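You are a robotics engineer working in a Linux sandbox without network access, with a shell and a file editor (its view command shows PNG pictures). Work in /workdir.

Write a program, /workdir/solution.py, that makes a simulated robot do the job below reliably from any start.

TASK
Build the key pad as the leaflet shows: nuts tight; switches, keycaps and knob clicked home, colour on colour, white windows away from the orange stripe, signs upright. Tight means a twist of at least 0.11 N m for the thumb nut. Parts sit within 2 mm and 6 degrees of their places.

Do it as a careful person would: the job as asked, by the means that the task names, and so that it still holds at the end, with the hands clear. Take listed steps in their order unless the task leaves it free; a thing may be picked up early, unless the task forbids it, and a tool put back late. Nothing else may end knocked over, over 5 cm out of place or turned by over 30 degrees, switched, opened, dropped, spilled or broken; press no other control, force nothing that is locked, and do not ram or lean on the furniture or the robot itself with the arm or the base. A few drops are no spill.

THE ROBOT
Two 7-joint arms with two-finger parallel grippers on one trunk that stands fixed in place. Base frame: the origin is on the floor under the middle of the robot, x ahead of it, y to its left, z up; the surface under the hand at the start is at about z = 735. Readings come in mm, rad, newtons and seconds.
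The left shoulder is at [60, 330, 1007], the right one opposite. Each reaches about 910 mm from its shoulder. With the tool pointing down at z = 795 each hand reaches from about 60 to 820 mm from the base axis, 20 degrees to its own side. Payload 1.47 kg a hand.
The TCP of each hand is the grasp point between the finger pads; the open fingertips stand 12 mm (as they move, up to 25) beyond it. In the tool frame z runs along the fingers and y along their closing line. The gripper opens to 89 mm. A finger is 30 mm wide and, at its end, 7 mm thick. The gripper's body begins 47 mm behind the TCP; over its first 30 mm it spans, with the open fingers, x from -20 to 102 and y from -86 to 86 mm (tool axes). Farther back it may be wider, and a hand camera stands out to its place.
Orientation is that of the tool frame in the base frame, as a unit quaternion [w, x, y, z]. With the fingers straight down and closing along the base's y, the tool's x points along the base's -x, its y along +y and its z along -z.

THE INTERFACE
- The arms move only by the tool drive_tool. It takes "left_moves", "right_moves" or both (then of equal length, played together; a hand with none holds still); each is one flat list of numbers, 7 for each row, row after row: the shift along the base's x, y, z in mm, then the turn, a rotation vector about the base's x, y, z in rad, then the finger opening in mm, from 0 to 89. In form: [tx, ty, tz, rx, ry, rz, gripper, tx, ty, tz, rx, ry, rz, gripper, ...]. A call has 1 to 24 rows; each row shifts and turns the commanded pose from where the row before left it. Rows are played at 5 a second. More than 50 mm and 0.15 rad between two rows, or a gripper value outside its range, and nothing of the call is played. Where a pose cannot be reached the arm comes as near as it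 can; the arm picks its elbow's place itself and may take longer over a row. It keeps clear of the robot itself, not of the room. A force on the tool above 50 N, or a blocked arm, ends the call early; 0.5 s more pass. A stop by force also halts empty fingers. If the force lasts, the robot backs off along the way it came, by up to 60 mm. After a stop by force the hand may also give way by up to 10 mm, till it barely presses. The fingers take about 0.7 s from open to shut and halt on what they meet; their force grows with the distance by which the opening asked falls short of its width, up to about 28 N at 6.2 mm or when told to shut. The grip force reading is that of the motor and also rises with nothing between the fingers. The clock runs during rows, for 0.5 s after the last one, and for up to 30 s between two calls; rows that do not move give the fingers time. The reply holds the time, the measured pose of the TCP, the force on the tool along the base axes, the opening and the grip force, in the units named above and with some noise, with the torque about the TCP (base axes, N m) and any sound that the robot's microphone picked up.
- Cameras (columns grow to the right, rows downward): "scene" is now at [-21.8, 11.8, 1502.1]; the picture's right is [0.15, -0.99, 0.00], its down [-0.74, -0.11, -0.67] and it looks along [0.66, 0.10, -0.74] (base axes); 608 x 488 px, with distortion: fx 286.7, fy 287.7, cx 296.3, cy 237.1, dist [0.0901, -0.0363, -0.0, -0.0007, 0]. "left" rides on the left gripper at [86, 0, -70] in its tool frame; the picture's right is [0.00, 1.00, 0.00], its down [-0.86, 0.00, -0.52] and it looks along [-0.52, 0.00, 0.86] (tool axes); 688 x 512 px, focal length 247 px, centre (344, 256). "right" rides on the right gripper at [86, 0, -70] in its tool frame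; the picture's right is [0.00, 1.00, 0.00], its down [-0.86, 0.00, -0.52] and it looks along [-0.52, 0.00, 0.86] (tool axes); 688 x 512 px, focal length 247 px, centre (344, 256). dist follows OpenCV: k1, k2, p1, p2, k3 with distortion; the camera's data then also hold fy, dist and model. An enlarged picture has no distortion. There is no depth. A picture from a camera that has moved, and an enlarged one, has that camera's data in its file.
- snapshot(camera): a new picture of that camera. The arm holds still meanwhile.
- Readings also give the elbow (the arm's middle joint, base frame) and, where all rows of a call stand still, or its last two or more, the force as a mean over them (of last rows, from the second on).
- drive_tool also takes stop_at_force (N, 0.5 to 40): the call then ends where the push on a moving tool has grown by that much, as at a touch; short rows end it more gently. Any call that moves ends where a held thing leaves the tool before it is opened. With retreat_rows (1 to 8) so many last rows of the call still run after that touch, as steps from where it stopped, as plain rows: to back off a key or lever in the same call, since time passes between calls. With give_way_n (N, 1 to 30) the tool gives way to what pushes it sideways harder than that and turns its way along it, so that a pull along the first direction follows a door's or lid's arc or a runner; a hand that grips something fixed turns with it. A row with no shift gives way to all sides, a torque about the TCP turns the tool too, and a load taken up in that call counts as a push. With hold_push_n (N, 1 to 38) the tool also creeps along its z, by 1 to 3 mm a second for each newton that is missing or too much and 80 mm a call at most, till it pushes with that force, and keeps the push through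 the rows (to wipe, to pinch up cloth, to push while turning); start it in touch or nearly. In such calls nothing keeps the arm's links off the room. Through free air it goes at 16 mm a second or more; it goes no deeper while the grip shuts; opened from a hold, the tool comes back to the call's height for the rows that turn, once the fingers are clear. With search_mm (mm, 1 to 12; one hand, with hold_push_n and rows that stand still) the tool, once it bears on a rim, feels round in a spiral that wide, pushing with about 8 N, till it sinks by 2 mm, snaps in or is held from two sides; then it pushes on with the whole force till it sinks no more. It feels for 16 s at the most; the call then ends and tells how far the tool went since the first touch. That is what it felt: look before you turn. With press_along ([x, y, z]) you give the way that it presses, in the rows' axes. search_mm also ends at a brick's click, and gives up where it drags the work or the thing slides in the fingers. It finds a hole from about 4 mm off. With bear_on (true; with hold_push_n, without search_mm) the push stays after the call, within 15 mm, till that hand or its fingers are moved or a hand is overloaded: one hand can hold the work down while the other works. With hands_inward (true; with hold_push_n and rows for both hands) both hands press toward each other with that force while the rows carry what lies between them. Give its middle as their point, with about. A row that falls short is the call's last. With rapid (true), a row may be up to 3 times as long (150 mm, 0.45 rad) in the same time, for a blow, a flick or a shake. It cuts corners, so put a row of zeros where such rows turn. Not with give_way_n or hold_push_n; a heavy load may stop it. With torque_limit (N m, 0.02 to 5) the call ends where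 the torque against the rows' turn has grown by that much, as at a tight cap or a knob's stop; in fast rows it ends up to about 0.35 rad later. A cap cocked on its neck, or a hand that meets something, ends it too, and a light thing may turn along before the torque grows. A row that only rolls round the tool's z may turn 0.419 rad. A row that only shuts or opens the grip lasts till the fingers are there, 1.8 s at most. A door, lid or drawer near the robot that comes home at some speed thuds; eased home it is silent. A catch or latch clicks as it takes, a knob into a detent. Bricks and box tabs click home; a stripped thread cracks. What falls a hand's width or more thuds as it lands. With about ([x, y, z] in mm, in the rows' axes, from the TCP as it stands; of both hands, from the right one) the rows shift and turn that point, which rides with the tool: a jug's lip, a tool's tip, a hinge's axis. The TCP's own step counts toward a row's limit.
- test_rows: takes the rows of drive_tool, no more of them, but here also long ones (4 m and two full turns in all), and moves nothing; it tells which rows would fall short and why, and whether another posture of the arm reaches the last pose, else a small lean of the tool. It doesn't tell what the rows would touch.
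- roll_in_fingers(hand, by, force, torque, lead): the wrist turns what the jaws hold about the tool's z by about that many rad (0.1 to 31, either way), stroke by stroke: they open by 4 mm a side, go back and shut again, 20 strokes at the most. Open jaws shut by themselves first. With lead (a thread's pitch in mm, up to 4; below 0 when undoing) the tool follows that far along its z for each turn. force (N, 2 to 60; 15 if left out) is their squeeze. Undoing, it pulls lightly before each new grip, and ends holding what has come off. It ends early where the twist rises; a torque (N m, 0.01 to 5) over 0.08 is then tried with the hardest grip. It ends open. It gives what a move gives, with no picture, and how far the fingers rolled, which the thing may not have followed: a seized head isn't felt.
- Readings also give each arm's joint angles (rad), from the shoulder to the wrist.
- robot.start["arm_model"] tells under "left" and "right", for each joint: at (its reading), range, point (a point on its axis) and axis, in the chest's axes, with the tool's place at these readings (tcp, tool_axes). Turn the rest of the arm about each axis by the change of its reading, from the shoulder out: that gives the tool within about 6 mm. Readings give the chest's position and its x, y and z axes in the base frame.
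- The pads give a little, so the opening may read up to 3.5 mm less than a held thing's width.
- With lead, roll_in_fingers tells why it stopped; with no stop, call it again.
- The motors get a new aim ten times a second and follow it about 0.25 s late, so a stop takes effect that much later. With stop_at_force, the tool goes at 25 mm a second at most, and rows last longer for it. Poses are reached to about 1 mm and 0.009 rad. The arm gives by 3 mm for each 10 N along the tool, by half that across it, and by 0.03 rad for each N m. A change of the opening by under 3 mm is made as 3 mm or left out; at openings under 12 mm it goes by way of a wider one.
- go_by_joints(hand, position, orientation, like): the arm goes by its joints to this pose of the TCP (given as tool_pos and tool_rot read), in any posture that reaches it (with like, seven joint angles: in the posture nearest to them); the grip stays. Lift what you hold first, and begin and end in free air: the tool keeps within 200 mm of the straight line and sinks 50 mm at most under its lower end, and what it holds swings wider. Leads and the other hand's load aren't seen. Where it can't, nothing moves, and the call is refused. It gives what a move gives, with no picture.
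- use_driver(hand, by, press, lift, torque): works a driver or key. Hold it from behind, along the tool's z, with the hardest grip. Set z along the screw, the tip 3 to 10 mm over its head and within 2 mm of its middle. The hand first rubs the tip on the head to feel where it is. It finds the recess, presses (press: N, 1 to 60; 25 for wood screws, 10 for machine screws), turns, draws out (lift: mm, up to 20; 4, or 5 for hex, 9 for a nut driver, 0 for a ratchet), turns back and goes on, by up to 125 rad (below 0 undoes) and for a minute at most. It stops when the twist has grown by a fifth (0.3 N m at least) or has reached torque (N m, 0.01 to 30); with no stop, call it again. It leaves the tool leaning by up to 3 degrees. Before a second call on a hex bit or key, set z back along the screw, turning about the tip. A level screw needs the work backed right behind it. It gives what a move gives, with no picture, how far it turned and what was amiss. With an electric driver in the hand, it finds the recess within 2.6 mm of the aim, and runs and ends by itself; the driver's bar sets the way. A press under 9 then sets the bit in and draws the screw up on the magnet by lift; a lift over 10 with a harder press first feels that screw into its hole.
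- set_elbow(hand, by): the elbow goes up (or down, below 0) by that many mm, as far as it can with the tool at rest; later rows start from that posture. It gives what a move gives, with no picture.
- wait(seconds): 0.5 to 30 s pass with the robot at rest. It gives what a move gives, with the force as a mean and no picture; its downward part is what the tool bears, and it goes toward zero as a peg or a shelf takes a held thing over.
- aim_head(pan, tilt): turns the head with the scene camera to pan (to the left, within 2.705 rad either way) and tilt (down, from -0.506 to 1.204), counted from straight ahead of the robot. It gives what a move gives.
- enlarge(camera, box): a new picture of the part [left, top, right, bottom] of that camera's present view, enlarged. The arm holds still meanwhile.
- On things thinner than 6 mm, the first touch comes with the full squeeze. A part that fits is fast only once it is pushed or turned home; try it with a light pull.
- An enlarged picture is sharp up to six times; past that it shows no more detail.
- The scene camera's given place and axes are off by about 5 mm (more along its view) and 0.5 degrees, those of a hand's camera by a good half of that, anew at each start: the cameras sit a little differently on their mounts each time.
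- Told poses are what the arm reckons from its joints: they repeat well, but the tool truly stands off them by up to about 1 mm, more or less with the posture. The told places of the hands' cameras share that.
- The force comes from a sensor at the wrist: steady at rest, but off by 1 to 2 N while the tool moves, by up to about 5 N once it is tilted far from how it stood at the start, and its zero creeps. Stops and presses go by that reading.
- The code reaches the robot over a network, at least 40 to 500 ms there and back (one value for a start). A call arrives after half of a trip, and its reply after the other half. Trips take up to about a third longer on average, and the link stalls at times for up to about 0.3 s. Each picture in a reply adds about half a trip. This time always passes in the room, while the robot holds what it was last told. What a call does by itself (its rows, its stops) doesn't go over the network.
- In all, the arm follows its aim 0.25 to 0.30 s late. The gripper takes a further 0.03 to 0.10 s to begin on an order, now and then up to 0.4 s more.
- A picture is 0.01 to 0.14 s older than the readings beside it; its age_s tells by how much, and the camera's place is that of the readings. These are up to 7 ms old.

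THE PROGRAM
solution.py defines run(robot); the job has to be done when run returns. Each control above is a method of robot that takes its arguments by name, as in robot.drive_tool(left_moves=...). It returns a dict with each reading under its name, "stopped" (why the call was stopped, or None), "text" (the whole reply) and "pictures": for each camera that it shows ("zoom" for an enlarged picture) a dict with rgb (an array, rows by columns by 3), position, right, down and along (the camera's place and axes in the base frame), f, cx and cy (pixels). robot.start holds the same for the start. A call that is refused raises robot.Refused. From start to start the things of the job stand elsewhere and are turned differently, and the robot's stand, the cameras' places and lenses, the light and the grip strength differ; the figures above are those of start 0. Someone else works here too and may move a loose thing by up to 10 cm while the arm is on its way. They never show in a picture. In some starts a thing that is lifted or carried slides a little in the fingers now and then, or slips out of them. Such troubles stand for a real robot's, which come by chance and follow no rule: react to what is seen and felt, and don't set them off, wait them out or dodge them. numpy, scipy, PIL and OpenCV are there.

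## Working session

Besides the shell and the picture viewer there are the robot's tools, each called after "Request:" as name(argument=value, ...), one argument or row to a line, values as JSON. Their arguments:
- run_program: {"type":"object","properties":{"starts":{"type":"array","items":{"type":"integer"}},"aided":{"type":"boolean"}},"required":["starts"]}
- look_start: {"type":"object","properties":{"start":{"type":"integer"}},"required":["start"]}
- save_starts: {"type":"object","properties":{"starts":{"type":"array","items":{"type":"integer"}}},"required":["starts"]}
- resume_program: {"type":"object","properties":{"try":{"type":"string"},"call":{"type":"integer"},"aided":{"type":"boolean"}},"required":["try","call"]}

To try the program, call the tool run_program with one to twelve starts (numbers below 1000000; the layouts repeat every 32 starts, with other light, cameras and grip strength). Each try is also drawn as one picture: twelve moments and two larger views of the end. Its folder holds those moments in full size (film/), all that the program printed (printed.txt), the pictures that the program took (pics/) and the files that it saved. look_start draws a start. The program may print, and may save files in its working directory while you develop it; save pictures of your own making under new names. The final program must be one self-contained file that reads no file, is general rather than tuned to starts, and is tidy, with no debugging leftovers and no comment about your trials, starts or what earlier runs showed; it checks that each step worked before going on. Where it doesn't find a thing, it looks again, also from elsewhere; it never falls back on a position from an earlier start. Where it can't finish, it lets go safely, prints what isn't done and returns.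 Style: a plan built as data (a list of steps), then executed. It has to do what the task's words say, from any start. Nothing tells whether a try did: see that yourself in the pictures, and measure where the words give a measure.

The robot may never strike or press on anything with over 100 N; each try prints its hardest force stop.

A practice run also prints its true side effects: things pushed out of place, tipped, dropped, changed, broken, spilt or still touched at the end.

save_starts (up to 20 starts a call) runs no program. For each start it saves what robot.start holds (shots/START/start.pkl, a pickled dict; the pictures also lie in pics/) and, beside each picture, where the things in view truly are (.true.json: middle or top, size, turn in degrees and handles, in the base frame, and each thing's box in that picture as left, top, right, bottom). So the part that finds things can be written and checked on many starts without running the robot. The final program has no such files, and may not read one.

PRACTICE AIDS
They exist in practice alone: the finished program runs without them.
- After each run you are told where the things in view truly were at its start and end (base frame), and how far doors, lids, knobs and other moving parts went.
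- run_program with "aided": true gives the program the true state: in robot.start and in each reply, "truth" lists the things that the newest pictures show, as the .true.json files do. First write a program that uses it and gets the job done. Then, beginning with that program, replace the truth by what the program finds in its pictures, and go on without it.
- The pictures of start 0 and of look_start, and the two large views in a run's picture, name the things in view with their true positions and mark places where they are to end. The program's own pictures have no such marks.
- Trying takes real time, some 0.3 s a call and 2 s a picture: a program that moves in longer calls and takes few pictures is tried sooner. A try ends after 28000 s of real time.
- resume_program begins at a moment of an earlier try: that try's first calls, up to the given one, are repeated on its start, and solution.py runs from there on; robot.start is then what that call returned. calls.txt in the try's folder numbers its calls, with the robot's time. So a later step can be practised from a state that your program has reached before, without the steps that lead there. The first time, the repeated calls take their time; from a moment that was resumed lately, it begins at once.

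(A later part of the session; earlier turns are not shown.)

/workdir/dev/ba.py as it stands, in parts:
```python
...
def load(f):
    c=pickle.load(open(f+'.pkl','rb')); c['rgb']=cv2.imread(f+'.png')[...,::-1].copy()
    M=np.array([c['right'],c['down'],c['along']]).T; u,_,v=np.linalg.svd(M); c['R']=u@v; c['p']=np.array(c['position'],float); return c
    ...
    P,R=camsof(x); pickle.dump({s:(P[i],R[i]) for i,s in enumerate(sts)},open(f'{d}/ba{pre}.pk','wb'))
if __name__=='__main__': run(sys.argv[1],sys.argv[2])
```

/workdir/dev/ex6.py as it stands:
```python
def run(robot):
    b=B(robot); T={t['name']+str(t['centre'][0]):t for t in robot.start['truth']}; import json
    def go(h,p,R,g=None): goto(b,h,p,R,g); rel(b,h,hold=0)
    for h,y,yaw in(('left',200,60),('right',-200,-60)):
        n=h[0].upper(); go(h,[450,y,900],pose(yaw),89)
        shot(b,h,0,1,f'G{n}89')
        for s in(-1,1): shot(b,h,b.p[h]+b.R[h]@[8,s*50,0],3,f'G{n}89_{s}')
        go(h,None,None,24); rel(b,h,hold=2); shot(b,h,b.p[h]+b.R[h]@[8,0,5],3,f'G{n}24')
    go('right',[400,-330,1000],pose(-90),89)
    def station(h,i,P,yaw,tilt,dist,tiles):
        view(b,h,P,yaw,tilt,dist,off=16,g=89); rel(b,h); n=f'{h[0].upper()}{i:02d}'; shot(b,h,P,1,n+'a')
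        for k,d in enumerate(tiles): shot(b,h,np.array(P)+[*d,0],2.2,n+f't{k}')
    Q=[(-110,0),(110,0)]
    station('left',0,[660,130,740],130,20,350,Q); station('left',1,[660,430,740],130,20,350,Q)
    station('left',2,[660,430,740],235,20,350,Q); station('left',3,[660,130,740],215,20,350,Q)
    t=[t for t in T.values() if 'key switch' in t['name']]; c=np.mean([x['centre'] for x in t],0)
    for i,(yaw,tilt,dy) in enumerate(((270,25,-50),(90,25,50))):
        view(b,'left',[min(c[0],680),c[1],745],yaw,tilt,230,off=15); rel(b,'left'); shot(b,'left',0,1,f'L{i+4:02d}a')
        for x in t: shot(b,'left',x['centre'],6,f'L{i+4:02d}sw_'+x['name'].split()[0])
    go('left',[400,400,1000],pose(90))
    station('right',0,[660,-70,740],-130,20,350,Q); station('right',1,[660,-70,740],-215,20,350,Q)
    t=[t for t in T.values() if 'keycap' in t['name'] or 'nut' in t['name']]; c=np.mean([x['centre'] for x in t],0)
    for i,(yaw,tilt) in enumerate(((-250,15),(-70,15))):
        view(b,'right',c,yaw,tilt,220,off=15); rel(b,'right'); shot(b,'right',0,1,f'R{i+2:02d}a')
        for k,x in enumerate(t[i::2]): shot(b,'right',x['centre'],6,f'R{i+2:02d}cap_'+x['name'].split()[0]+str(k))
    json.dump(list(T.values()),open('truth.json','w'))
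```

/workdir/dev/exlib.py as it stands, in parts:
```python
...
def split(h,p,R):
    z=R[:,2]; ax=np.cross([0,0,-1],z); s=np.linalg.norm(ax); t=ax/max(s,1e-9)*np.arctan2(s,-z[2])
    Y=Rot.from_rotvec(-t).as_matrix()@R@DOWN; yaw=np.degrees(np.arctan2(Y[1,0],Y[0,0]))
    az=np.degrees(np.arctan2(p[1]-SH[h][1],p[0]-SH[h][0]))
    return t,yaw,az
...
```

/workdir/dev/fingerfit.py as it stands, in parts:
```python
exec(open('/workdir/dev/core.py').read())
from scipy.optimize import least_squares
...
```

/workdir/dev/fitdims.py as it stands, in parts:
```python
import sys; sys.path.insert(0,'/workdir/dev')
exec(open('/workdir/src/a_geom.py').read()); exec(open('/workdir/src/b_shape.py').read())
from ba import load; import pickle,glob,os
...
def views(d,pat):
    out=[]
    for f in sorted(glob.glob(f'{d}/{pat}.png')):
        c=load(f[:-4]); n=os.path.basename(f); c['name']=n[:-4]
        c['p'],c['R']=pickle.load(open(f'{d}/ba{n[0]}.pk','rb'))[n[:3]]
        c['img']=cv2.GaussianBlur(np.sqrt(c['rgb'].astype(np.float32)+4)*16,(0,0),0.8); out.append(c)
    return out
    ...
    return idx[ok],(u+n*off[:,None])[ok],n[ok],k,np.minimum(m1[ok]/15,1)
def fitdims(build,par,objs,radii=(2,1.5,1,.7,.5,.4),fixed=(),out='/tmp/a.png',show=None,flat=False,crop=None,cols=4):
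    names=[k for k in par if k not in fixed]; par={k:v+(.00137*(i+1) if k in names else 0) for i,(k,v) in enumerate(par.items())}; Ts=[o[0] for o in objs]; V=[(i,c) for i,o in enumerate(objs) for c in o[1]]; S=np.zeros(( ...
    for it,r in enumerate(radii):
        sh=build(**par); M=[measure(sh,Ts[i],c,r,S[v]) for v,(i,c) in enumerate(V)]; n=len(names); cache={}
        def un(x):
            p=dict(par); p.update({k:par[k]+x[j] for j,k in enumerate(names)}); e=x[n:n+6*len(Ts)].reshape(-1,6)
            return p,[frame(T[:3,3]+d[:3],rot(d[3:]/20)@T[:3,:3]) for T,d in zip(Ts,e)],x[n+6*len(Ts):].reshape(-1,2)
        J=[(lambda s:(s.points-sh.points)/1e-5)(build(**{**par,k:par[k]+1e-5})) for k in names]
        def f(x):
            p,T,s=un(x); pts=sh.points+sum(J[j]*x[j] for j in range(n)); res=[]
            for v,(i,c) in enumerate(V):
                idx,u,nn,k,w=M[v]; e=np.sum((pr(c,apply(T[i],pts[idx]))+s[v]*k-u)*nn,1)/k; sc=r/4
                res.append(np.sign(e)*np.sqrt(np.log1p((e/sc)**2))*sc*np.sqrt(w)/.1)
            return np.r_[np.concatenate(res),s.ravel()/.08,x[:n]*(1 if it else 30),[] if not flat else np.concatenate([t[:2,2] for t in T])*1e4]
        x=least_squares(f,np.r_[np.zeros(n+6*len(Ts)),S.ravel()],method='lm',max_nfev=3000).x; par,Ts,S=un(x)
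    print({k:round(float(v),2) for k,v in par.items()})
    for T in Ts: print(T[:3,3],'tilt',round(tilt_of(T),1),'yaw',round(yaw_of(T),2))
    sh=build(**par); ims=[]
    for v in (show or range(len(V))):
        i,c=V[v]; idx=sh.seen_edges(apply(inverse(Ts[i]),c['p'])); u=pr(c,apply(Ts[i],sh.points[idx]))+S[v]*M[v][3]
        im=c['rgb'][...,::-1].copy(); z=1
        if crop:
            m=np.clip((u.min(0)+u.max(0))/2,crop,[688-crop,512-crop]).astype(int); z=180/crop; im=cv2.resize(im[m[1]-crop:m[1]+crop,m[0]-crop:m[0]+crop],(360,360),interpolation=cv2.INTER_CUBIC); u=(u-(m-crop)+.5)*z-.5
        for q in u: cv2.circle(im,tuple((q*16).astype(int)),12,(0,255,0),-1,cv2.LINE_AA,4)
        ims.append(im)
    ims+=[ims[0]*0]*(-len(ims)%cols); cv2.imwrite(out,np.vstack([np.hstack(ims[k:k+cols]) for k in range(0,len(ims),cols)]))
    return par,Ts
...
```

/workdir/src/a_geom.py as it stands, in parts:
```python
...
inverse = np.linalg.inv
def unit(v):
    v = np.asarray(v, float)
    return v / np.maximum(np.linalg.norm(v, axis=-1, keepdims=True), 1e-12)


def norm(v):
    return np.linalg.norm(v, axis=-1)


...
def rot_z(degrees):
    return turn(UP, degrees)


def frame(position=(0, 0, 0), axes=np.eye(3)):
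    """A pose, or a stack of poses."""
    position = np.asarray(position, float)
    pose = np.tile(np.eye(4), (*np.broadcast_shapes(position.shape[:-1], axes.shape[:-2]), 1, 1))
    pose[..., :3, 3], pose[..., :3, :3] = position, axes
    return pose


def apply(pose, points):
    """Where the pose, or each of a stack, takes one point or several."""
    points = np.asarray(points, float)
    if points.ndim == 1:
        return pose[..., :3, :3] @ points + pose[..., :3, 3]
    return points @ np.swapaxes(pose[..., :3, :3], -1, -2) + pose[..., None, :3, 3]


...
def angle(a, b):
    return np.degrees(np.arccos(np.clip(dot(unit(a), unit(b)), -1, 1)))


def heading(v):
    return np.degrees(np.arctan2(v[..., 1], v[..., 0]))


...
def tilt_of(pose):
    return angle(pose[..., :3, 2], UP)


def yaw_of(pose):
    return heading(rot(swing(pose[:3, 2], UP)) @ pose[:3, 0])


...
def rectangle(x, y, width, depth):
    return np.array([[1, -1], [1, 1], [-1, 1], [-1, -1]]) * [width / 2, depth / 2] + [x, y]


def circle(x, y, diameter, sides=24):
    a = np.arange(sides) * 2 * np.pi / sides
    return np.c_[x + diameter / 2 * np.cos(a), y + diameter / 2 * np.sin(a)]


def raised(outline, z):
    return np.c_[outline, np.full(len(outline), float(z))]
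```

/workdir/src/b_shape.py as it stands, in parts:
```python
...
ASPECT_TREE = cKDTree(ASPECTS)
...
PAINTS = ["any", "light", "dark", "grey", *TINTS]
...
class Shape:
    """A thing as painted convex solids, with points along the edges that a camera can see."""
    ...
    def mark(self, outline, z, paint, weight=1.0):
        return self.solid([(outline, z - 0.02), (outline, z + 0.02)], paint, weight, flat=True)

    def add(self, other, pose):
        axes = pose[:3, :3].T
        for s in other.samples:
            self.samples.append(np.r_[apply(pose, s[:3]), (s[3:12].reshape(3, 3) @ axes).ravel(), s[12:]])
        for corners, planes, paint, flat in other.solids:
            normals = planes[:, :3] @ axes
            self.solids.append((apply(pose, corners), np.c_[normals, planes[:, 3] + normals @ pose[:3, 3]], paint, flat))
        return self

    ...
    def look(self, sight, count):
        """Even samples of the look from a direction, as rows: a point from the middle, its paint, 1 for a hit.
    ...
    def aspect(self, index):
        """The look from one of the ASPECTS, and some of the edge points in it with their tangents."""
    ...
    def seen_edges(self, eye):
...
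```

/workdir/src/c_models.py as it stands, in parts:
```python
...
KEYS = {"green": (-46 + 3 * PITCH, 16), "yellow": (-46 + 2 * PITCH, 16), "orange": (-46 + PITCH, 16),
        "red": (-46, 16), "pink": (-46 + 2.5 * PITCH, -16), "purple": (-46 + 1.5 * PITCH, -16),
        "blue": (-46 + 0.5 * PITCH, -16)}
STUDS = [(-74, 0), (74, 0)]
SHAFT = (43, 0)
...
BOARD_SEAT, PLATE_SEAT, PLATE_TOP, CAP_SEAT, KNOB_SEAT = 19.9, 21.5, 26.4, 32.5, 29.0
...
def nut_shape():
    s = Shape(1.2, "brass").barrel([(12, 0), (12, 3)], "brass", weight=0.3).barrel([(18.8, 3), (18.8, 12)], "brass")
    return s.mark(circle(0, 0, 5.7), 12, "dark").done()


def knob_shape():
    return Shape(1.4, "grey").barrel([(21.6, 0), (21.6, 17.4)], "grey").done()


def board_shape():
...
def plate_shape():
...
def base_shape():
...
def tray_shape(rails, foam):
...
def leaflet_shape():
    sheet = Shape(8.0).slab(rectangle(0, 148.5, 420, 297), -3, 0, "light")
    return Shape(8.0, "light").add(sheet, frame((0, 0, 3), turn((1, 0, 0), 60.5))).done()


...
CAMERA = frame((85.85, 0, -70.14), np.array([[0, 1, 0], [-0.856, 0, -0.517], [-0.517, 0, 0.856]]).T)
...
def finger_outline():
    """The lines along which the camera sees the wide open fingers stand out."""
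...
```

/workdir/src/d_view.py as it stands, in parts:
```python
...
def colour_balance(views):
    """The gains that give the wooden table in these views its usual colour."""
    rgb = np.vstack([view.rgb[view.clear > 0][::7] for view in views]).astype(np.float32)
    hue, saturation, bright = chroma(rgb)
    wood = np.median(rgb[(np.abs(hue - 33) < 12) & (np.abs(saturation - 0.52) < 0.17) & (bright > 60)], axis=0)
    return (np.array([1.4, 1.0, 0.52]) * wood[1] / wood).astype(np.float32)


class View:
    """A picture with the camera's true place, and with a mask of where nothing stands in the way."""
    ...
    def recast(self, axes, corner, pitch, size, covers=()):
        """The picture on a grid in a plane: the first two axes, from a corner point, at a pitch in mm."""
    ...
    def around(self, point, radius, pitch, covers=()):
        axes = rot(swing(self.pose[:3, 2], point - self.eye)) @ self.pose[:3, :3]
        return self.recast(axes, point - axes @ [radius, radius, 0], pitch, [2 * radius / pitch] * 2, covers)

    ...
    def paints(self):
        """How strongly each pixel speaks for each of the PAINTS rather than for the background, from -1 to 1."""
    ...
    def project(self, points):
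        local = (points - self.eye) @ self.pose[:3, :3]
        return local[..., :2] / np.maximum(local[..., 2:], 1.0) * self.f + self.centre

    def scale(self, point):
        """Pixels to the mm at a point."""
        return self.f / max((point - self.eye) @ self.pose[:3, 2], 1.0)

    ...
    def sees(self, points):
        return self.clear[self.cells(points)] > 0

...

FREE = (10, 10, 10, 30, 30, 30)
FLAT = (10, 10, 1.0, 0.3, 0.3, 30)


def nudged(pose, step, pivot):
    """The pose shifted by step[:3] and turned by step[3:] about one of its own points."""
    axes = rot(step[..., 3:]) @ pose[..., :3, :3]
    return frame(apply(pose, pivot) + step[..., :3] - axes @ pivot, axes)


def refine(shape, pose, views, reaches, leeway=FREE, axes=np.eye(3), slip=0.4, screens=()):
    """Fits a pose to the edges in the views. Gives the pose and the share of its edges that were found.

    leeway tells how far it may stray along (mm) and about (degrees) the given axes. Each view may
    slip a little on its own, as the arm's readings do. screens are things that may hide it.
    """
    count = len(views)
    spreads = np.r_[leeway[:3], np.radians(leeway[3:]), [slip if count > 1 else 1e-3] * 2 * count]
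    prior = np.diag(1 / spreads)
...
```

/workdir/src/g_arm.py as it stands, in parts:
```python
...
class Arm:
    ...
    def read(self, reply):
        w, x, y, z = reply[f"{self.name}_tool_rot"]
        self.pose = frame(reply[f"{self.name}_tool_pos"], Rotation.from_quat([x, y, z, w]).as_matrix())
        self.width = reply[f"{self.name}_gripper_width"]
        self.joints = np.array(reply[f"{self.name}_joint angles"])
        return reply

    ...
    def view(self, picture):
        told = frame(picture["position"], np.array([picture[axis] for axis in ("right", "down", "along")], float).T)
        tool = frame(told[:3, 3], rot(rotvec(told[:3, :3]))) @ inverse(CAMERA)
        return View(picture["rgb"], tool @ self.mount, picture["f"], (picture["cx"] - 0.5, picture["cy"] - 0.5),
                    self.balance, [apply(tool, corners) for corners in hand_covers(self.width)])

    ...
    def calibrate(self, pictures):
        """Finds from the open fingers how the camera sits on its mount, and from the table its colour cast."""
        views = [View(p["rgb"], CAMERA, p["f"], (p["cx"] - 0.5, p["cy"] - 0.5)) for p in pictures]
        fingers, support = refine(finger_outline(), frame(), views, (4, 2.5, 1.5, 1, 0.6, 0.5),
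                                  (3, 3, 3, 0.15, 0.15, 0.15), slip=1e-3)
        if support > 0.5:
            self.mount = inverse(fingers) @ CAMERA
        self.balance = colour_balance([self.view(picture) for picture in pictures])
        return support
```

```bash
cd /workdir && cat > dev/core.py <<'E'
import sys,glob,os,pickle,json,time; sys.path.insert(0,'/workdir/dev')
for _f in sorted(glob.glob('/workdir/src/[a-z]_*.py')): exec(compile(open(_f).read(),_f,'exec'))
from ba import load as _load
np.set_printoptions(precision=2,suppress=True,linewidth=170)
class FakeRobot: start=pickle.load(open('/workdir/shots/0/start.pkl','rb'))
def pic(c): return dict(rgb=c['rgb'],position=c['p'],right=c['R'][:,0],down=c['R'][:,1],along=c['R'][:,2],f=c['f'],cx=c['cx'],cy=c['cy'])
_arms={}
def darm(d,n):
    if (d,n) not in _arms:
        a=Arm(FakeRobot,{'L':'left','R':'right'}[n]); a.width=88.7
        a.calibrate([pic(_load(f'{d}/G{n}89_{k}')) for k in(-1,1)]); a.balance=colour_balance([a.view(pic(_load(f'{d}/{n}00a')))]); _arms[d,n]=a
    return _arms[d,n]
def dviews(d,pat):
    out=[]
    for f in sorted(glob.glob(f'{d}/{pat}.png')):
        c=_load(f[:-4]); n=os.path.basename(f); a=darm(d,n[0]); a.width=c['tool'][2]; v=a.view(pic(c)); v.name=n[:-4]; out.append(v)
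    return out
def spics(d):
    S=pickle.load(open(d+'/survey.pkl','rb'))
    return {n:[dict(p,rgb=cv2.imdecode(p['rgb'],1)) for p in s['pics']] for n,s in S.items()}
def sviews(d):
    out=[]
    for n,pics in spics(d).items():
        a=Arm(FakeRobot,n); a.width=88.7; a.calibrate(pics); out+=[a.view(p) for p in pics]
    return out
PAL=np.array([(0,0,0),(230,230,230),(50,50,50),(128,128,128),(100,140,170),(0,110,110),(0,0,255),(0,120,255),(0,230,230),(0,200,0),(255,0,0),(200,0,150),(200,150,255)],np.uint8)
def labels(v):
    p=v.paints.copy(); p[3]=-100; p[0]=-.6; return PAL[p.argmax(0)]*v.clear[...,None]
def draw(v,shape,pose,crop=None,size=240,text=None,im=None,colour=(0,255,0)):
    idx=shape.seen_edges(apply(inverse(pose),v.eye)); X=apply(pose,shape.points[idx]); u=v.project(X)[v.sees(X)]
    im=v.rgb[...,::-1].copy() if im is None else im
    if crop:
        m=v.project(apply(pose,shape.middle)); r=crop*v.scale(apply(pose,shape.middle)); z=size/2/r
        im=cv2.warpAffine(im,np.array([[z,0,size/2-z*m[0]],[0,z,size/2-z*m[1]]]),(size,size),flags=cv2.INTER_CUBIC); u=(u-m)*z+size/2
    for q in u: cv2.circle(im,tuple((q*16).astype(int)),9,colour,-1,cv2.LINE_AA,4)
    if text: put(im,text)
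    return im
def put(im,text,at=(3,13)): cv2.putText(im,text,at,0,.42,(0,0,0),3); cv2.putText(im,text,at,0,.42,(0,255,255),1)
def sheet(ims,cols,out='/tmp/a.png'):
    ims=list(ims)+[ims[0]*0]*(-len(ims)%cols); cv2.imwrite(out,np.vstack([np.hstack(ims[k:k+cols]) for k in range(0,len(ims),cols)]))
_k=lambda d:int(d.split('start')[1])
DATA=sorted(glob.glob('/workdir/runs/009_*')+glob.glob('/workdir/runs/010_*'),key=_k)
SURV=sorted(glob.glob('/workdir/runs/015_*'),key=_k)
def pose_str(T): return f'{T[:3,3].round(1)} tilt {tilt_of(T):.1f} yaw {yaw_of(T):.1f}'
E
cat dev/ba.py | head -12; rm -f /tmp/a.png; cat > /tmp/t.py <<'E'
exec(open('/workdir/dev/core.py').read())
P=spics('runs/015_start12')
views = [View(p["rgb"], CAMERA, p["f"], (p["cx"] - 0.5, p["cy"] - 0.5)) for p in P['right']]
for r in((4, 2.5, 1.5, 1, 0.6, 0.5),(8,6,4, 2.5, 1.5, 1, 0.6, 0.5)):
    T,s=refine(finger_outline(),frame(),views,r,(3,3,3,.15,.15,.15),slip=1e-3); print(T[:3,3],s)
ims=[draw(v,finger_outline(),frame()) for v in views]+[p['rgb'][...,::-1] for p in P['left'][:2]]
sheet([cv2.resize(i,None,fx=.55,fy=.55,interpolation=cv2.INTER_AREA) for i in ims],2)
E
python3 /tmp/t.py
```

```text
import numpy as np,cv2,pickle,glob,sys,os
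from scipy.spatial.transform import Rotation as Rot
from scipy.optimize import least_squares
from scipy.sparse import lil_matrix
np.set_printoptions(precision=3,suppress=True,linewidth=150)
def load(f):
    c=pickle.load(open(f+'.pkl','rb')); c['rgb']=cv2.imread(f+'.png')[...,::-1].copy()
    M=np.array([c['right'],c['down'],c['along']]).T; u,_,v=np.linalg.svd(M); c['R']=u@v; c['p']=np.array(c['position'],float); return c
def run(d,pre):
    sts=sorted({os.path.basename(f)[:3] for f in glob.glob(f'{d}/{pre}[0-9][0-9]a.png')})
    sift=cv2.SIFT_create(4000,contrastThreshold=0.006); F=[]; cams=[]
    for s in sts:
[ 0.46 -1.13  1.28] 0.4260529156025382
[-3.22 -2.77  4.26] 0.9903685272030468
```

View /tmp/a.png

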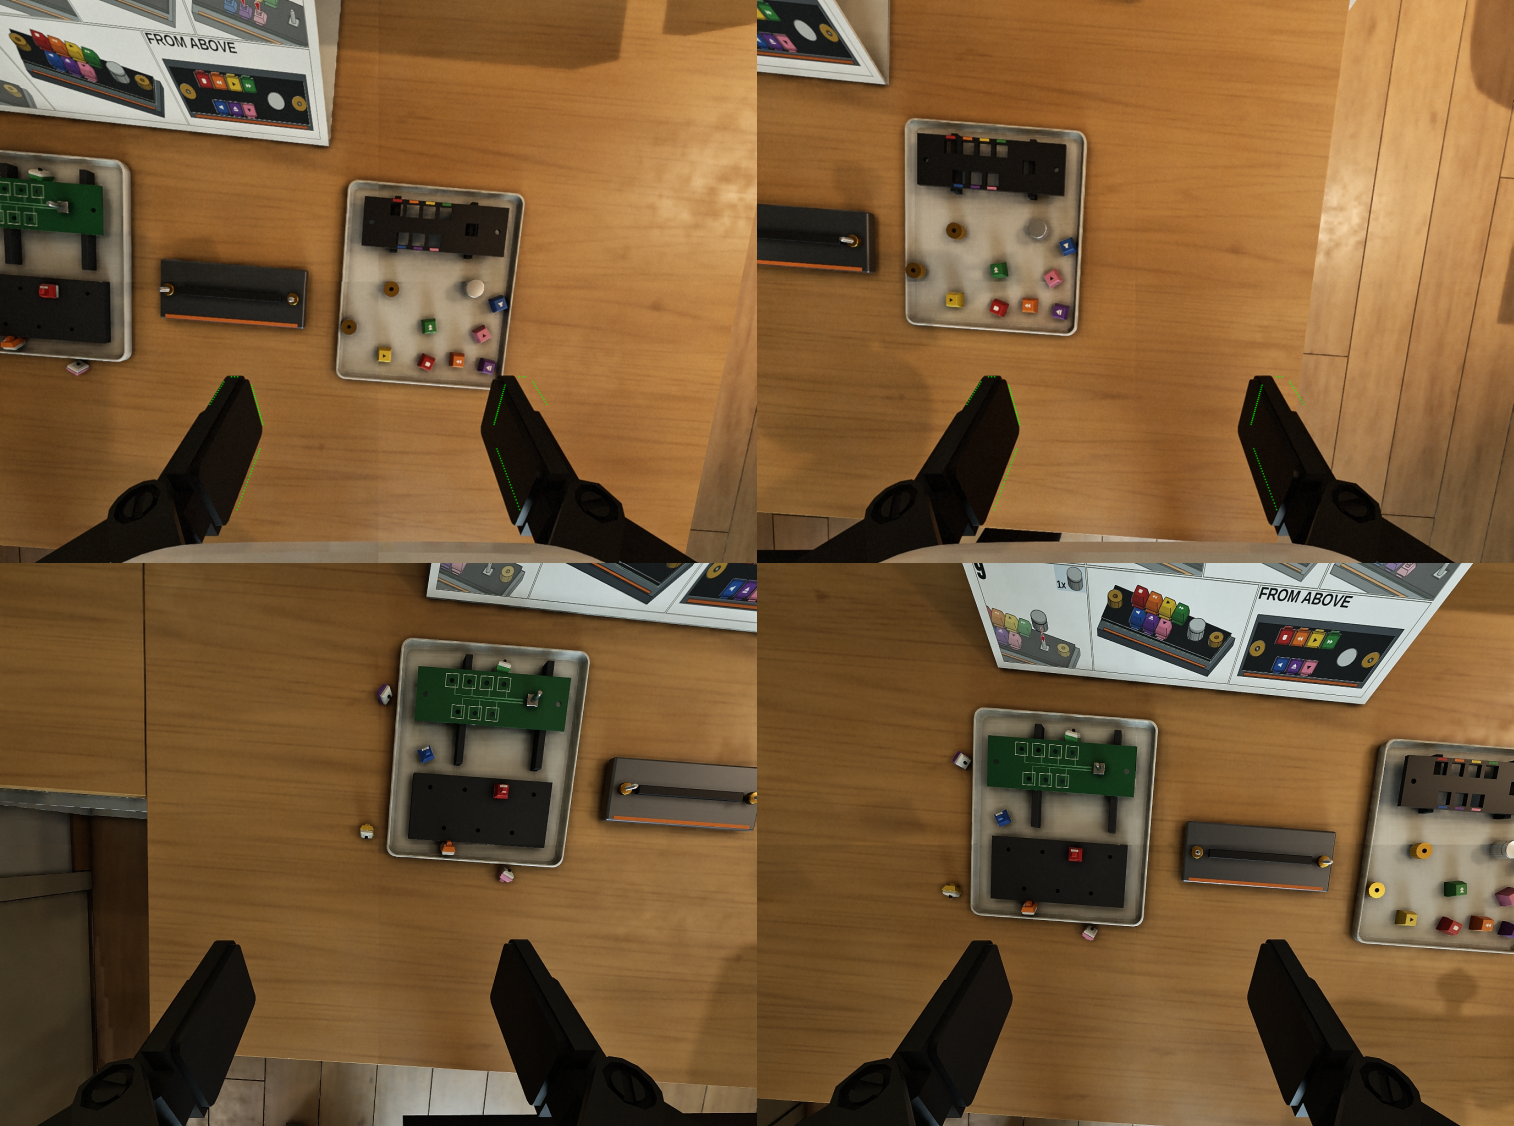

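```bash
cd /workdir && python3 - <<'E'
s=open('/workdir/src/g_arm.py').read()
old=s[s.index("        fingers, support = refine(finger_outline()"):s.index("        if support > 0.5:")]
s=s.replace(old,'''        fingers, support = max((refine(finger_outline(), frame((0, y, 0)), views, (8, 6, 4, 2.5, 1.5, 1, 0.6, 0.5),
                                       (3, 3, 3, 0.15, 0.15, 0.15), slip=1e-3) for y in (-3, 0, 3)), key=lambda fit: fit[1])
''')
open('/workdir/src/g_arm.py','w').write(s)
s=open('/workdir/src/d_view.py').read()
s=s.replace('''FREE = (10, 10, 10, 30, 30, 30)
FLAT = (10, 10, 1.0, 0.3, 0.3, 30)


''','').replace("leeway=FREE,","leeway,")
open('/workdir/src/d_view.py','w').write(s)
E
cat > src/e_things.py <<'E'
# ---------------------------------------------------------------- the things of the job

TABLE = 735.0
WORK_AREA = np.array([[330.0, -480.0], [1010.0, 760.0]])
LOOSE, TILTING, STANDING = (3, 3, 3, 20, 20, 20), (5, 5, 4, 8, 8, 4), (5, 5, 1, 0.3, 0.3, 4)


@dataclass(frozen=True)
class Kind:
    level: float            # height above the table at which it is searched for
    rest: float             # height of its origin, as a rule
    leeway: tuple           # how loosely a first guess holds: mm along and degrees about x, y, z
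    symmetry: int = 1       # how often its outline repeats in a turn; 0 if it is round


KINDS = {
    "leaflet": Kind(3, 0, (20, 20, 1, 0.5, 0.5, 3)),
    "tray": Kind(13, 0, STANDING),
    "base": Kind(15, 0, STANDING),
    "board": Kind(17, 16, TILTING),
    "plate": Kind(21, 16, TILTING),
    "nut": Kind(13, 3, LOOSE, 0),
    "switch": Kind(13, 10, LOOSE, 4),
    "keycap": Kind(13, 3, LOOSE, 4),
    "knob": Kind(20, 3, LOOSE, 0),
}


@dataclass(eq=False)
class Thing:
    name: str
    kind: Kind
    shape: Shape
    seat: np.ndarray = None     # its place on the base
    pose: np.ndarray = None     # where it was last seen

    @property
    def middle(self):
        return apply(self.pose, self.shape.middle)

    def placed(self):
        return Shape(1).add(self.shape, self.pose, edges=False)


def all_things():
    things = [Thing("leaflet", KINDS["leaflet"], leaflet_shape()),
              Thing("switch tray", KINDS["tray"], tray_shape([(-30, 47.5, 8, 114), (60, 47.5, 8, 114)], True)),
              Thing("keycap tray", KINDS["tray"], tray_shape([(-45, 72, 8, 64), (45, 72, 8, 64)], False)),
              Thing("base", KINDS["base"], base_shape()),
              Thing("board", KINDS["board"], board_shape(), frame((0, 0, BOARD_SEAT))),
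              Thing("plate", KINDS["plate"], plate_shape(), frame((0, 0, PLATE_SEAT)))]
    things += [Thing(f"{side} nut", KINDS["nut"], nut_shape(), frame((*stud, PLATE_TOP)))
               for side, stud in zip(("left", "right"), STUDS)]
    for kind, shape, seat in (("keycap", cap_shape, CAP_SEAT), ("switch", switch_shape, PLATE_TOP)):
        things += [Thing(f"{colour} {kind}", KINDS[kind], shape(colour), frame((*at, seat))) for colour, at in KEYS.items()]
    things.append(Thing("knob", KINDS["knob"], knob_shape(), frame((*SHAFT, KNOB_SEAT))))
    return {thing.name: thing for thing in things}


E
cat > src/f_find.py <<'E'
# ---------------------------------------------------------------- finding things in pictures

RANDOM = np.random.default_rng(0)


def paint_score(view, poses, shape, looks):
    fits = view.paints[(looks[..., 3].astype(int), *view.cells(apply(poses, looks[..., :3] + shape.middle)))]
    return 2 * np.where(looks[..., 4] > 0, fits, -0.5 * np.maximum(fits, 0)).mean(-1)


def likeness(shape, poses, views):
    """How well the shape, at each of a stack of poses, explains the paints and edges in the views."""
    total = 0
    for view in views:
        sights = unit(((view.eye - apply(poses, shape.middle))[:, None] @ poses[:, :3, :3])[:, 0])
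        aspects, index = np.unique(ASPECT_TREE.query(sights)[1], return_inverse=True)
        looks, edges = (np.array(part)[index] for part in zip(*map(shape.aspect, aspects)))
        points = apply(poses, edges[..., :3] + shape.middle)
        ways = unit(view.project(points + edges[..., 3:] @ np.swapaxes(poses[:, :3, :3], 1, 2)) - view.project(points))
        total += paint_score(view, poses, shape, looks) + (view.edges[view.cells(points)] * (ways @ [1, -1j]) ** 2).real.mean(1)
    return total / len(views)


def painted(shape, pose, views):
    """The paint score of one pose, from a close sampling."""
    return np.mean([paint_score(view, pose, shape, shape.look(unit(apply(inverse(pose), view.eye) - shape.middle), 4000))
                    for view in views])


def climb(shape, poses, views, spread, rounds):
    """Lets the likeliest poses climb by random steps. A round is (poses kept, tries for each, step size)."""
    scores = likeness(shape, poses, views)
    for kept, tries, size in rounds:
        poses = poses[np.argsort(-scores)[:kept]]
        steps = RANDOM.normal(size=(len(poses), tries, 6)) * np.r_[spread[:3], np.radians(spread[3:])] * size
        steps *= RANDOM.uniform(size=(len(poses), tries, 1))
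        steps[:, 0] = 0
        tried = nudged(np.repeat(poses, tries, axis=0), steps.reshape(-1, 6), shape.middle)
        scores = likeness(shape, tried, views)
        best = scores.reshape(-1, tries).argmax(1) + tries * np.arange(len(poses))
        poses, scores = tried[best], scores[best]
    return poses[np.argsort(-scores)]


def tumbled(shape, middle, count, spread):
    """Random poses about a middle, a third of them upright."""
    axes = Rotation.random(count, RANDOM).as_matrix()
    axes[::3] = rot_z(RANDOM.uniform(0, 360, len(axes[::3])))
    return frame(middle + RANDOM.normal(size=(count, 3)) * spread - axes @ shape.middle, axes)


@dataclass
class Fit:
    pose: np.ndarray
    edges: float
    paint: float

    @property
    def score(self):
        return self.edges + self.paint


class Finder:
    """Finds things in a set of views, past the other things that are known."""

    def __init__(self, views, things):
        self.views, self.things, self.maps = views, things, {}

    def others(self, thing):
        return [other for other in self.things if other is not thing and other.pose is not None]

    def decoys(self, thing):
        """The corners of what could be taken for the thing: the leaflet's pictures, and all in its own paint."""
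        return [apply(other.pose, corners) for other in self.others(thing) for corners, _, paint, _ in other.shape.solids
                if (other.name == "leaflet" and paint == 0) or (paint == thing.shape.paint and paint > PAINTS.index("table"))]

    def overhead(self, area, height, pitch):
        """Paints and edges of all views on one level grid, whose rows run against y."""
        key = area.tobytes(), height, pitch
        if key not in self.maps:
            covers = [apply(thing.pose, thing.shape.solids[-1][0]) for thing in self.things
                      if thing.name == "leaflet" and thing.pose is not None]
            paints = edges = seen = 0
            for view in self.views:
                top = view.recast(np.diag([1, -1, -1]), np.array([area[0, 0], area[1, 1], height]), pitch,
                                  (area[1] - area[0]) / pitch, covers)
                paints, edges, seen = paints + np.maximum(top.paints, 0), edges + top.edges, seen + top.clear
            self.maps = {key: (np.concatenate([paints, [edges.real, edges.imag]]) / np.maximum(seen, 1.5)).astype(np.float32)}
        return self.maps[key]

    def sweep(self, thing, area, count):
        """The likeliest upright poses with the thing's middle in the area, each with its score."""
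        shape, pitch = thing.shape, 1.5 if thing.shape.fine else 3.0
        rim = int(1.1 * shape.radius / pitch) + 2
        wide = area + [[-rim * pitch], [rim * pitch]]
        maps = self.overhead(wide, TABLE + thing.kind.level, pitch).copy()
        for corners in self.decoys(thing):
            hull = cv2.convexHull(((corners[:, :2] - [wide[0, 0], wide[1, 1]]) * [1, -1] / pitch).astype(np.int32))
            cv2.polylines(cv2.fillConvexPoly(maps[shape.paint], hull, 0), [hull], True, 0, 3)
        looks, edges = shape.aspect(0)
        looks = looks[::1 if shape.fine else 3]
        yaws = {0: [0], 4: [0, 30, 60], 1: range(0, 360, 5)}[thing.kind.symmetry]
        rows, columns = np.array(maps.shape[1:]) - 2 * rim
        scores = np.zeros((len(yaws), rows, columns), np.float32)
        for score, axes in zip(scores, rot_z(np.array(yaws, float))):
            ways = (unit(edges[:, 3:] @ axes.T) @ [1, -1j, 0]) ** 2 / len(edges)
            cells = np.rint(np.vstack([looks[:, :3], edges[:, :3], edges[:, :3]]) @ axes.T * [1, -1, 0] / pitch).astype(int) + rim
            layers = np.r_[looks[:, 3], [-2] * len(edges), [-1] * len(edges)].astype(int)
            weights = np.r_[(3 * looks[:, 4] - 1) / len(looks), ways.real, ways.imag].astype(np.float32)
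            for (u, v, _), layer, weight in zip(cells, layers, weights):
                score += weight * maps[layer, v:v + rows, u:u + columns]
        found, best = [], scores.max(0)
        for _ in range(count):
            v, u = np.unravel_index(best.argmax(), best.shape)
            axes = rot_z(float(yaws[scores[:, v, u].argmax()]))
            middle = np.array([area[0, 0] + u * pitch, area[1, 1] - v * pitch, TABLE + thing.kind.rest + shape.middle[2]])
            found.append((frame(middle - axes @ shape.middle, axes), float(best[v, u])))
            cv2.circle(best, (int(u), int(v)), int(min(shape.radius, 40) / pitch), -9, -1)
        return [(pose, score) for pose, score in found if score > -9]

    def nearby(self, thing, middle):
        """The views that show the place best, small cuts of them, and what may hide the thing there."""
        shape = thing.shape
        ring = middle + raised(circle(0, 0, shape.radius, 8), 0)
        shown = [view.sees(ring).mean() * np.sqrt(view.scale(middle)) * unit(view.eye - middle)[2] for view in self.views]
        views = [self.views[k] for k in np.argsort(shown)[::-1][:3] if shown[k] > 0.4 * max(shown)]
        reach, pitch = (2.2 * shape.radius, 0.4) if shape.fine else (1.4 * shape.radius, shape.radius / 70)
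        cuts = [view.around(middle, reach, max(pitch, 0.8 / view.scale(middle)), self.decoys(thing)) for view in views]
        screens = [other.placed() for other in self.others(thing) if norm(other.middle - middle) < other.shape.radius + reach]
        return views, cuts, screens

    def settle(self, thing, poses, views, cuts, screens, leeway=None, axes=np.eye(3)):
        """The best edge fit from several first guesses, turned the way that its window or sign shows."""
        shape = thing.shape

        def fit(pose, reaches):
            pose, support = refine(shape, pose, views, reaches, leeway or thing.kind.leeway, axes, screens=screens)
            return Fit(pose, support, painted(shape, pose, cuts))

        reaches = (2, 1.2, 0.8) if shape.fine else (6, 4, 2.5, 1.5, 1)
        best = max((fit(pose, reaches) for pose in poses), key=lambda f: f.score)
        if thing.kind.symmetry == 4:
            fits = [fit(best.pose @ frame(axes=rot_z(90.0 * k)), (0.8, 0.5)) for k in range(4)]
            best = max(fits, key=lambda f: f.paint + 0.3 * f.edges)
            best.margin = np.sort([f.paint + 0.3 * f.edges for f in fits])
        return best

    def fit(self, thing, guess):
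        """The thing's pose near a rough guess, however it lies."""
        shape, leeway = thing.shape, np.array(thing.kind.leeway)
        middle = apply(guess, shape.middle)
        views, cuts, screens = self.nearby(thing, middle)
        if not views:
            return Fit(guess, 0, -1)
        if shape.fine:
            rough = climb(shape, tumbled(shape, middle, 600, [2.5, 2.5, 5]), cuts, leeway, [(20, 15, 1.3), (10, 30, 1)])
            poses = np.concatenate([tumbled(shape, apply(rough[0], shape.middle), 2000, 1), rough, [guess]])
            poses = climb(shape, poses, cuts, leeway, [(120, 10, 0.8), (60, 20, 0.6), (30, 30, 0.4), (15, 40, 0.25)])
        else:
            poses = np.array([guess, nudged(guess, np.r_[0, 0, 0, np.pi * guess[:3, 2]], shape.middle)])
            poses = climb(shape, poses.repeat(6, axis=0), cuts, leeway, [(12, 25, 2), (12, 25, 1.4), (8, 40, 1), (5, 50, 0.5)])
        apart = [pose for k, pose in enumerate(poses) if all(angle(pose[:3, 2], other[:3, 2]) > 12 for other in poses[:k])]
        return self.settle(thing, apart[:4] + [poses[1], guess], views, cuts, screens)

    def search(self, thing, area):
        """The best fit of the thing anywhere in an area."""
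        guesses = self.sweep(thing, area, 4 if thing.shape.fine else 2)
        fits = [self.fit(thing, pose) for pose, score in guesses if score >= min(guesses[0][1], 0.6 * guesses[0][1])]
        self.log = guesses, fits
        return max(fits, key=lambda f: f.score)


E
python3 - <<'E'
s=open('/workdir/src/b_shape.py').read()
s=s.replace("    def add(self, other, pose):\n        axes = pose[:3, :3].T\n        for s in other.samples:","    def add(self, other, pose, edges=True):\n        axes = pose[:3, :3].T\n        for s in other.samples if edges else ():")
open('/workdir/src/b_shape.py','w').write(s)
s=open('/workdir/src/c_models.py').read()
s=s.replace('''-3, 0, "light")
''','''-3, 0, "light")
    sheet.mark(rectangle(0, 148.5, 404, 281), 0, "any", 0)
''')
open('/workdir/src/c_models.py','w').write(s)
E
cat > dev/tsurvey.py <<'E'
exec(open('/workdir/dev/core.py').read())
def truth_of(d,name,pose,shape):
    key={'base':'key pad base','board':'circuit board','plate':'switch plate','knob':'volume knob'}.get(name,name.replace(' switch',' key switch').replace('left nut','thumb nut').replace('right nut','thumb nut'))
    c=[t for t in json.load(open(d+'/truth.json')) if t['name']==key]
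    if not c: return ''
    m=apply(pose,shape.middle); t=min(c,key=lambda t:norm(m-t['centre']))
    return f"err {(m-t['centre']).round(1)} tilt {tilt_of(pose):.0f}/{t['tilt']} yaw {heading(pose[:3,0]):.0f}/{t['yaw']:.0f}"
if __name__=='__main__':
  d=SURV[int(sys.argv[1])]; V=sviews(d); W=all_things(); F=Finder(V,W.values()); ims=[]
  for n,t in W.items():
    t0=time.time(); f=F.search(t,WORK_AREA); t.pose=f.pose
    print(f'{n:14s} {time.time()-t0:.1f}s e{f.edges:.2f} p{f.paint:.2f}',t.middle.round(0),truth_of(d,n,f.pose,t.shape),'| sw',np.array([s for _,s in F.log[0]]),np.array([x.score for x in F.log[1]]))
    v=F.nearby(t,t.middle)[0][0]; ims.append(draw(v,t.shape,t.pose,t.shape.radius*1.5,200,n))
  sheet(ims,8)
E
rm -f /tmp/a.png; python3 dev/tsurvey.py 6
```

```text
leaflet        1.7s e0.97 p0.00 [901. 229. 867.]  | sw [0.38 0.33] [0.92 0.97]
switch tray    2.6s e0.68 p0.30 [674. 375. 743.]  | sw [1.22 1.16] [0.69 0.97]
keycap tray    2.0s e0.64 p0.26 [640. -93. 745.]  | sw [1.26 0.98] [0.9  0.52]
base           2.3s e0.71 p0.44 [633. 142. 752.] err [ 0.1 -0.7 -0.4] tilt 0/0 yaw -94/-94 | sw [1.05 0.86] [1.16 0.49]
board          3.2s e0.82 p0.41 [735. 371. 761.] err [ 0.2 -0.9 -1.4] tilt 0/0 yaw -94/-94 | sw [0.87 0.53] [1.23 0.7 ]
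plate          2.6s e0.80 p0.34 [712. -99. 753.] err [-0.1 -0.8 -0.1] tilt 0/0 yaw -94/-94 | sw [0.84 0.73] [1.14 0.54]
left nut       2.4s e0.84 p0.59 [639. -50. 746.] err [ 0.3 -0.5  0.5] tilt 2/0 yaw -83/42 | sw [1.33 1.14 0.52 0.49] [1.43 1.28]
right nut      1.0s e0.72 p0.54 [593.   2. 745.] err [ 0.1 -1.1  0.4] tilt 2/0 yaw 6/45 | sw [1.14 0.67 0.52 0.49] [1.27]
green keycap   1.7s e0.78 p0.62 [594. -97. 746.] err [1.2 0.2 1.5] tilt 1/0 yaw 6/6 | sw [0.89 0.51 0.46 0.42] [1.4]
yellow keycap  1.1s e0.75 p0.60 [558. -42. 746.] err [-0.1 -0.8  1.2] tilt 4/0 yaw -94/-94 | sw [1.05 0.58 0.5  0.5 ] [1.35]
orange keycap  1.8s e0.68 p0.53 [ 551. -132.  745.] err [ 0.4 -0.5 -0.3] tilt 1/0 yaw -96/-94 | sw [0.86 0.69 0.48 0.46] [1.21 0.83]
red keycap     1.8s e0.72 p0.56 [548. -95. 747.] err [-0.  -1.   2.2] tilt 2/0 yaw 156/-24 | sw [0.9  0.79 0.49 0.49] [1.28 0.86]
pink keycap    1.1s e0.78 p0.55 [ 584. -162.  747.]  | sw [0.91 0.49 0.48 0.46] [1.34]
purple keycap  1.1s e0.68 p0.56 [ 543. -171.  747.] err [-0.  -0.6  2.2] tilt 4/0 yaw -13/-13 | sw [0.83 0.49 0.46 0.46] [1.24]
blue keycap    1.9s e0.78 p0.61 [ 622. -181.  747.] err [-0.2  0.   2. ] tilt 4/0 yaw 19/21 | sw [1.03 0.86 0.44 0.43] [0.94 1.39]
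green switch   4.6s e0.70 p0.05 [746. 490. 741.] err [-23.4 130.   -5.5] tilt 110/110 yaw 56/74 | sw [0.34 0.32 0.31 0.31] [0.15 0.75 0.18 0.67]
yellow switch  4.0s e0.73 p0.60 [592. 511. 740.] err [-0.4 -0.9 -1.9] tilt 109/110 yaw -8/174 | sw [0.49 0.43 0.34 0.33] [1.33 0.15 0.52 0.08]
orange switch  1.4s e0.76 p0.55 [572. 416. 745.] err [-0.4 -1.4 -1.7] tilt 65/63 yaw -3/-3 | sw [0.73 0.34 0.33 0.32] [1.3]
red switch     1.5s e0.83 p0.72 [636. 357. 753.] err [-0.2 -1.5 -1.3] tilt 2/0 yaw -94/-94 | sw [0.76 0.41 0.34 0.33] [1.55]
pink switch    4.1s e0.76 p0.46 [539. 344. 741.]  | sw [0.36 0.36 0.34 0.32] [ 1.23  0.07  0.11 -0.02]
purple switch  3.9s e0.69 p0.40 [746. 490. 741.] err [-0.4 -1.  -1.4] tilt 109/110 yaw 144/-126 | sw [0.45 0.34 0.32 0.32] [1.1  0.23 0.3  0.1 ]
blue switch    1.5s e0.79 p0.71 [678. 443. 746.] err [-0.6 -1.  -1.8] tilt 1/0 yaw -67/-68 | sw [0.98 0.36 0.34 0.32] [1.5]
knob           3.8s e0.40 p0.39 [661. 216. 746.]  | sw [1.   0.8  0.79 0.77] [0.68 0.55 0.8  0.35]
```

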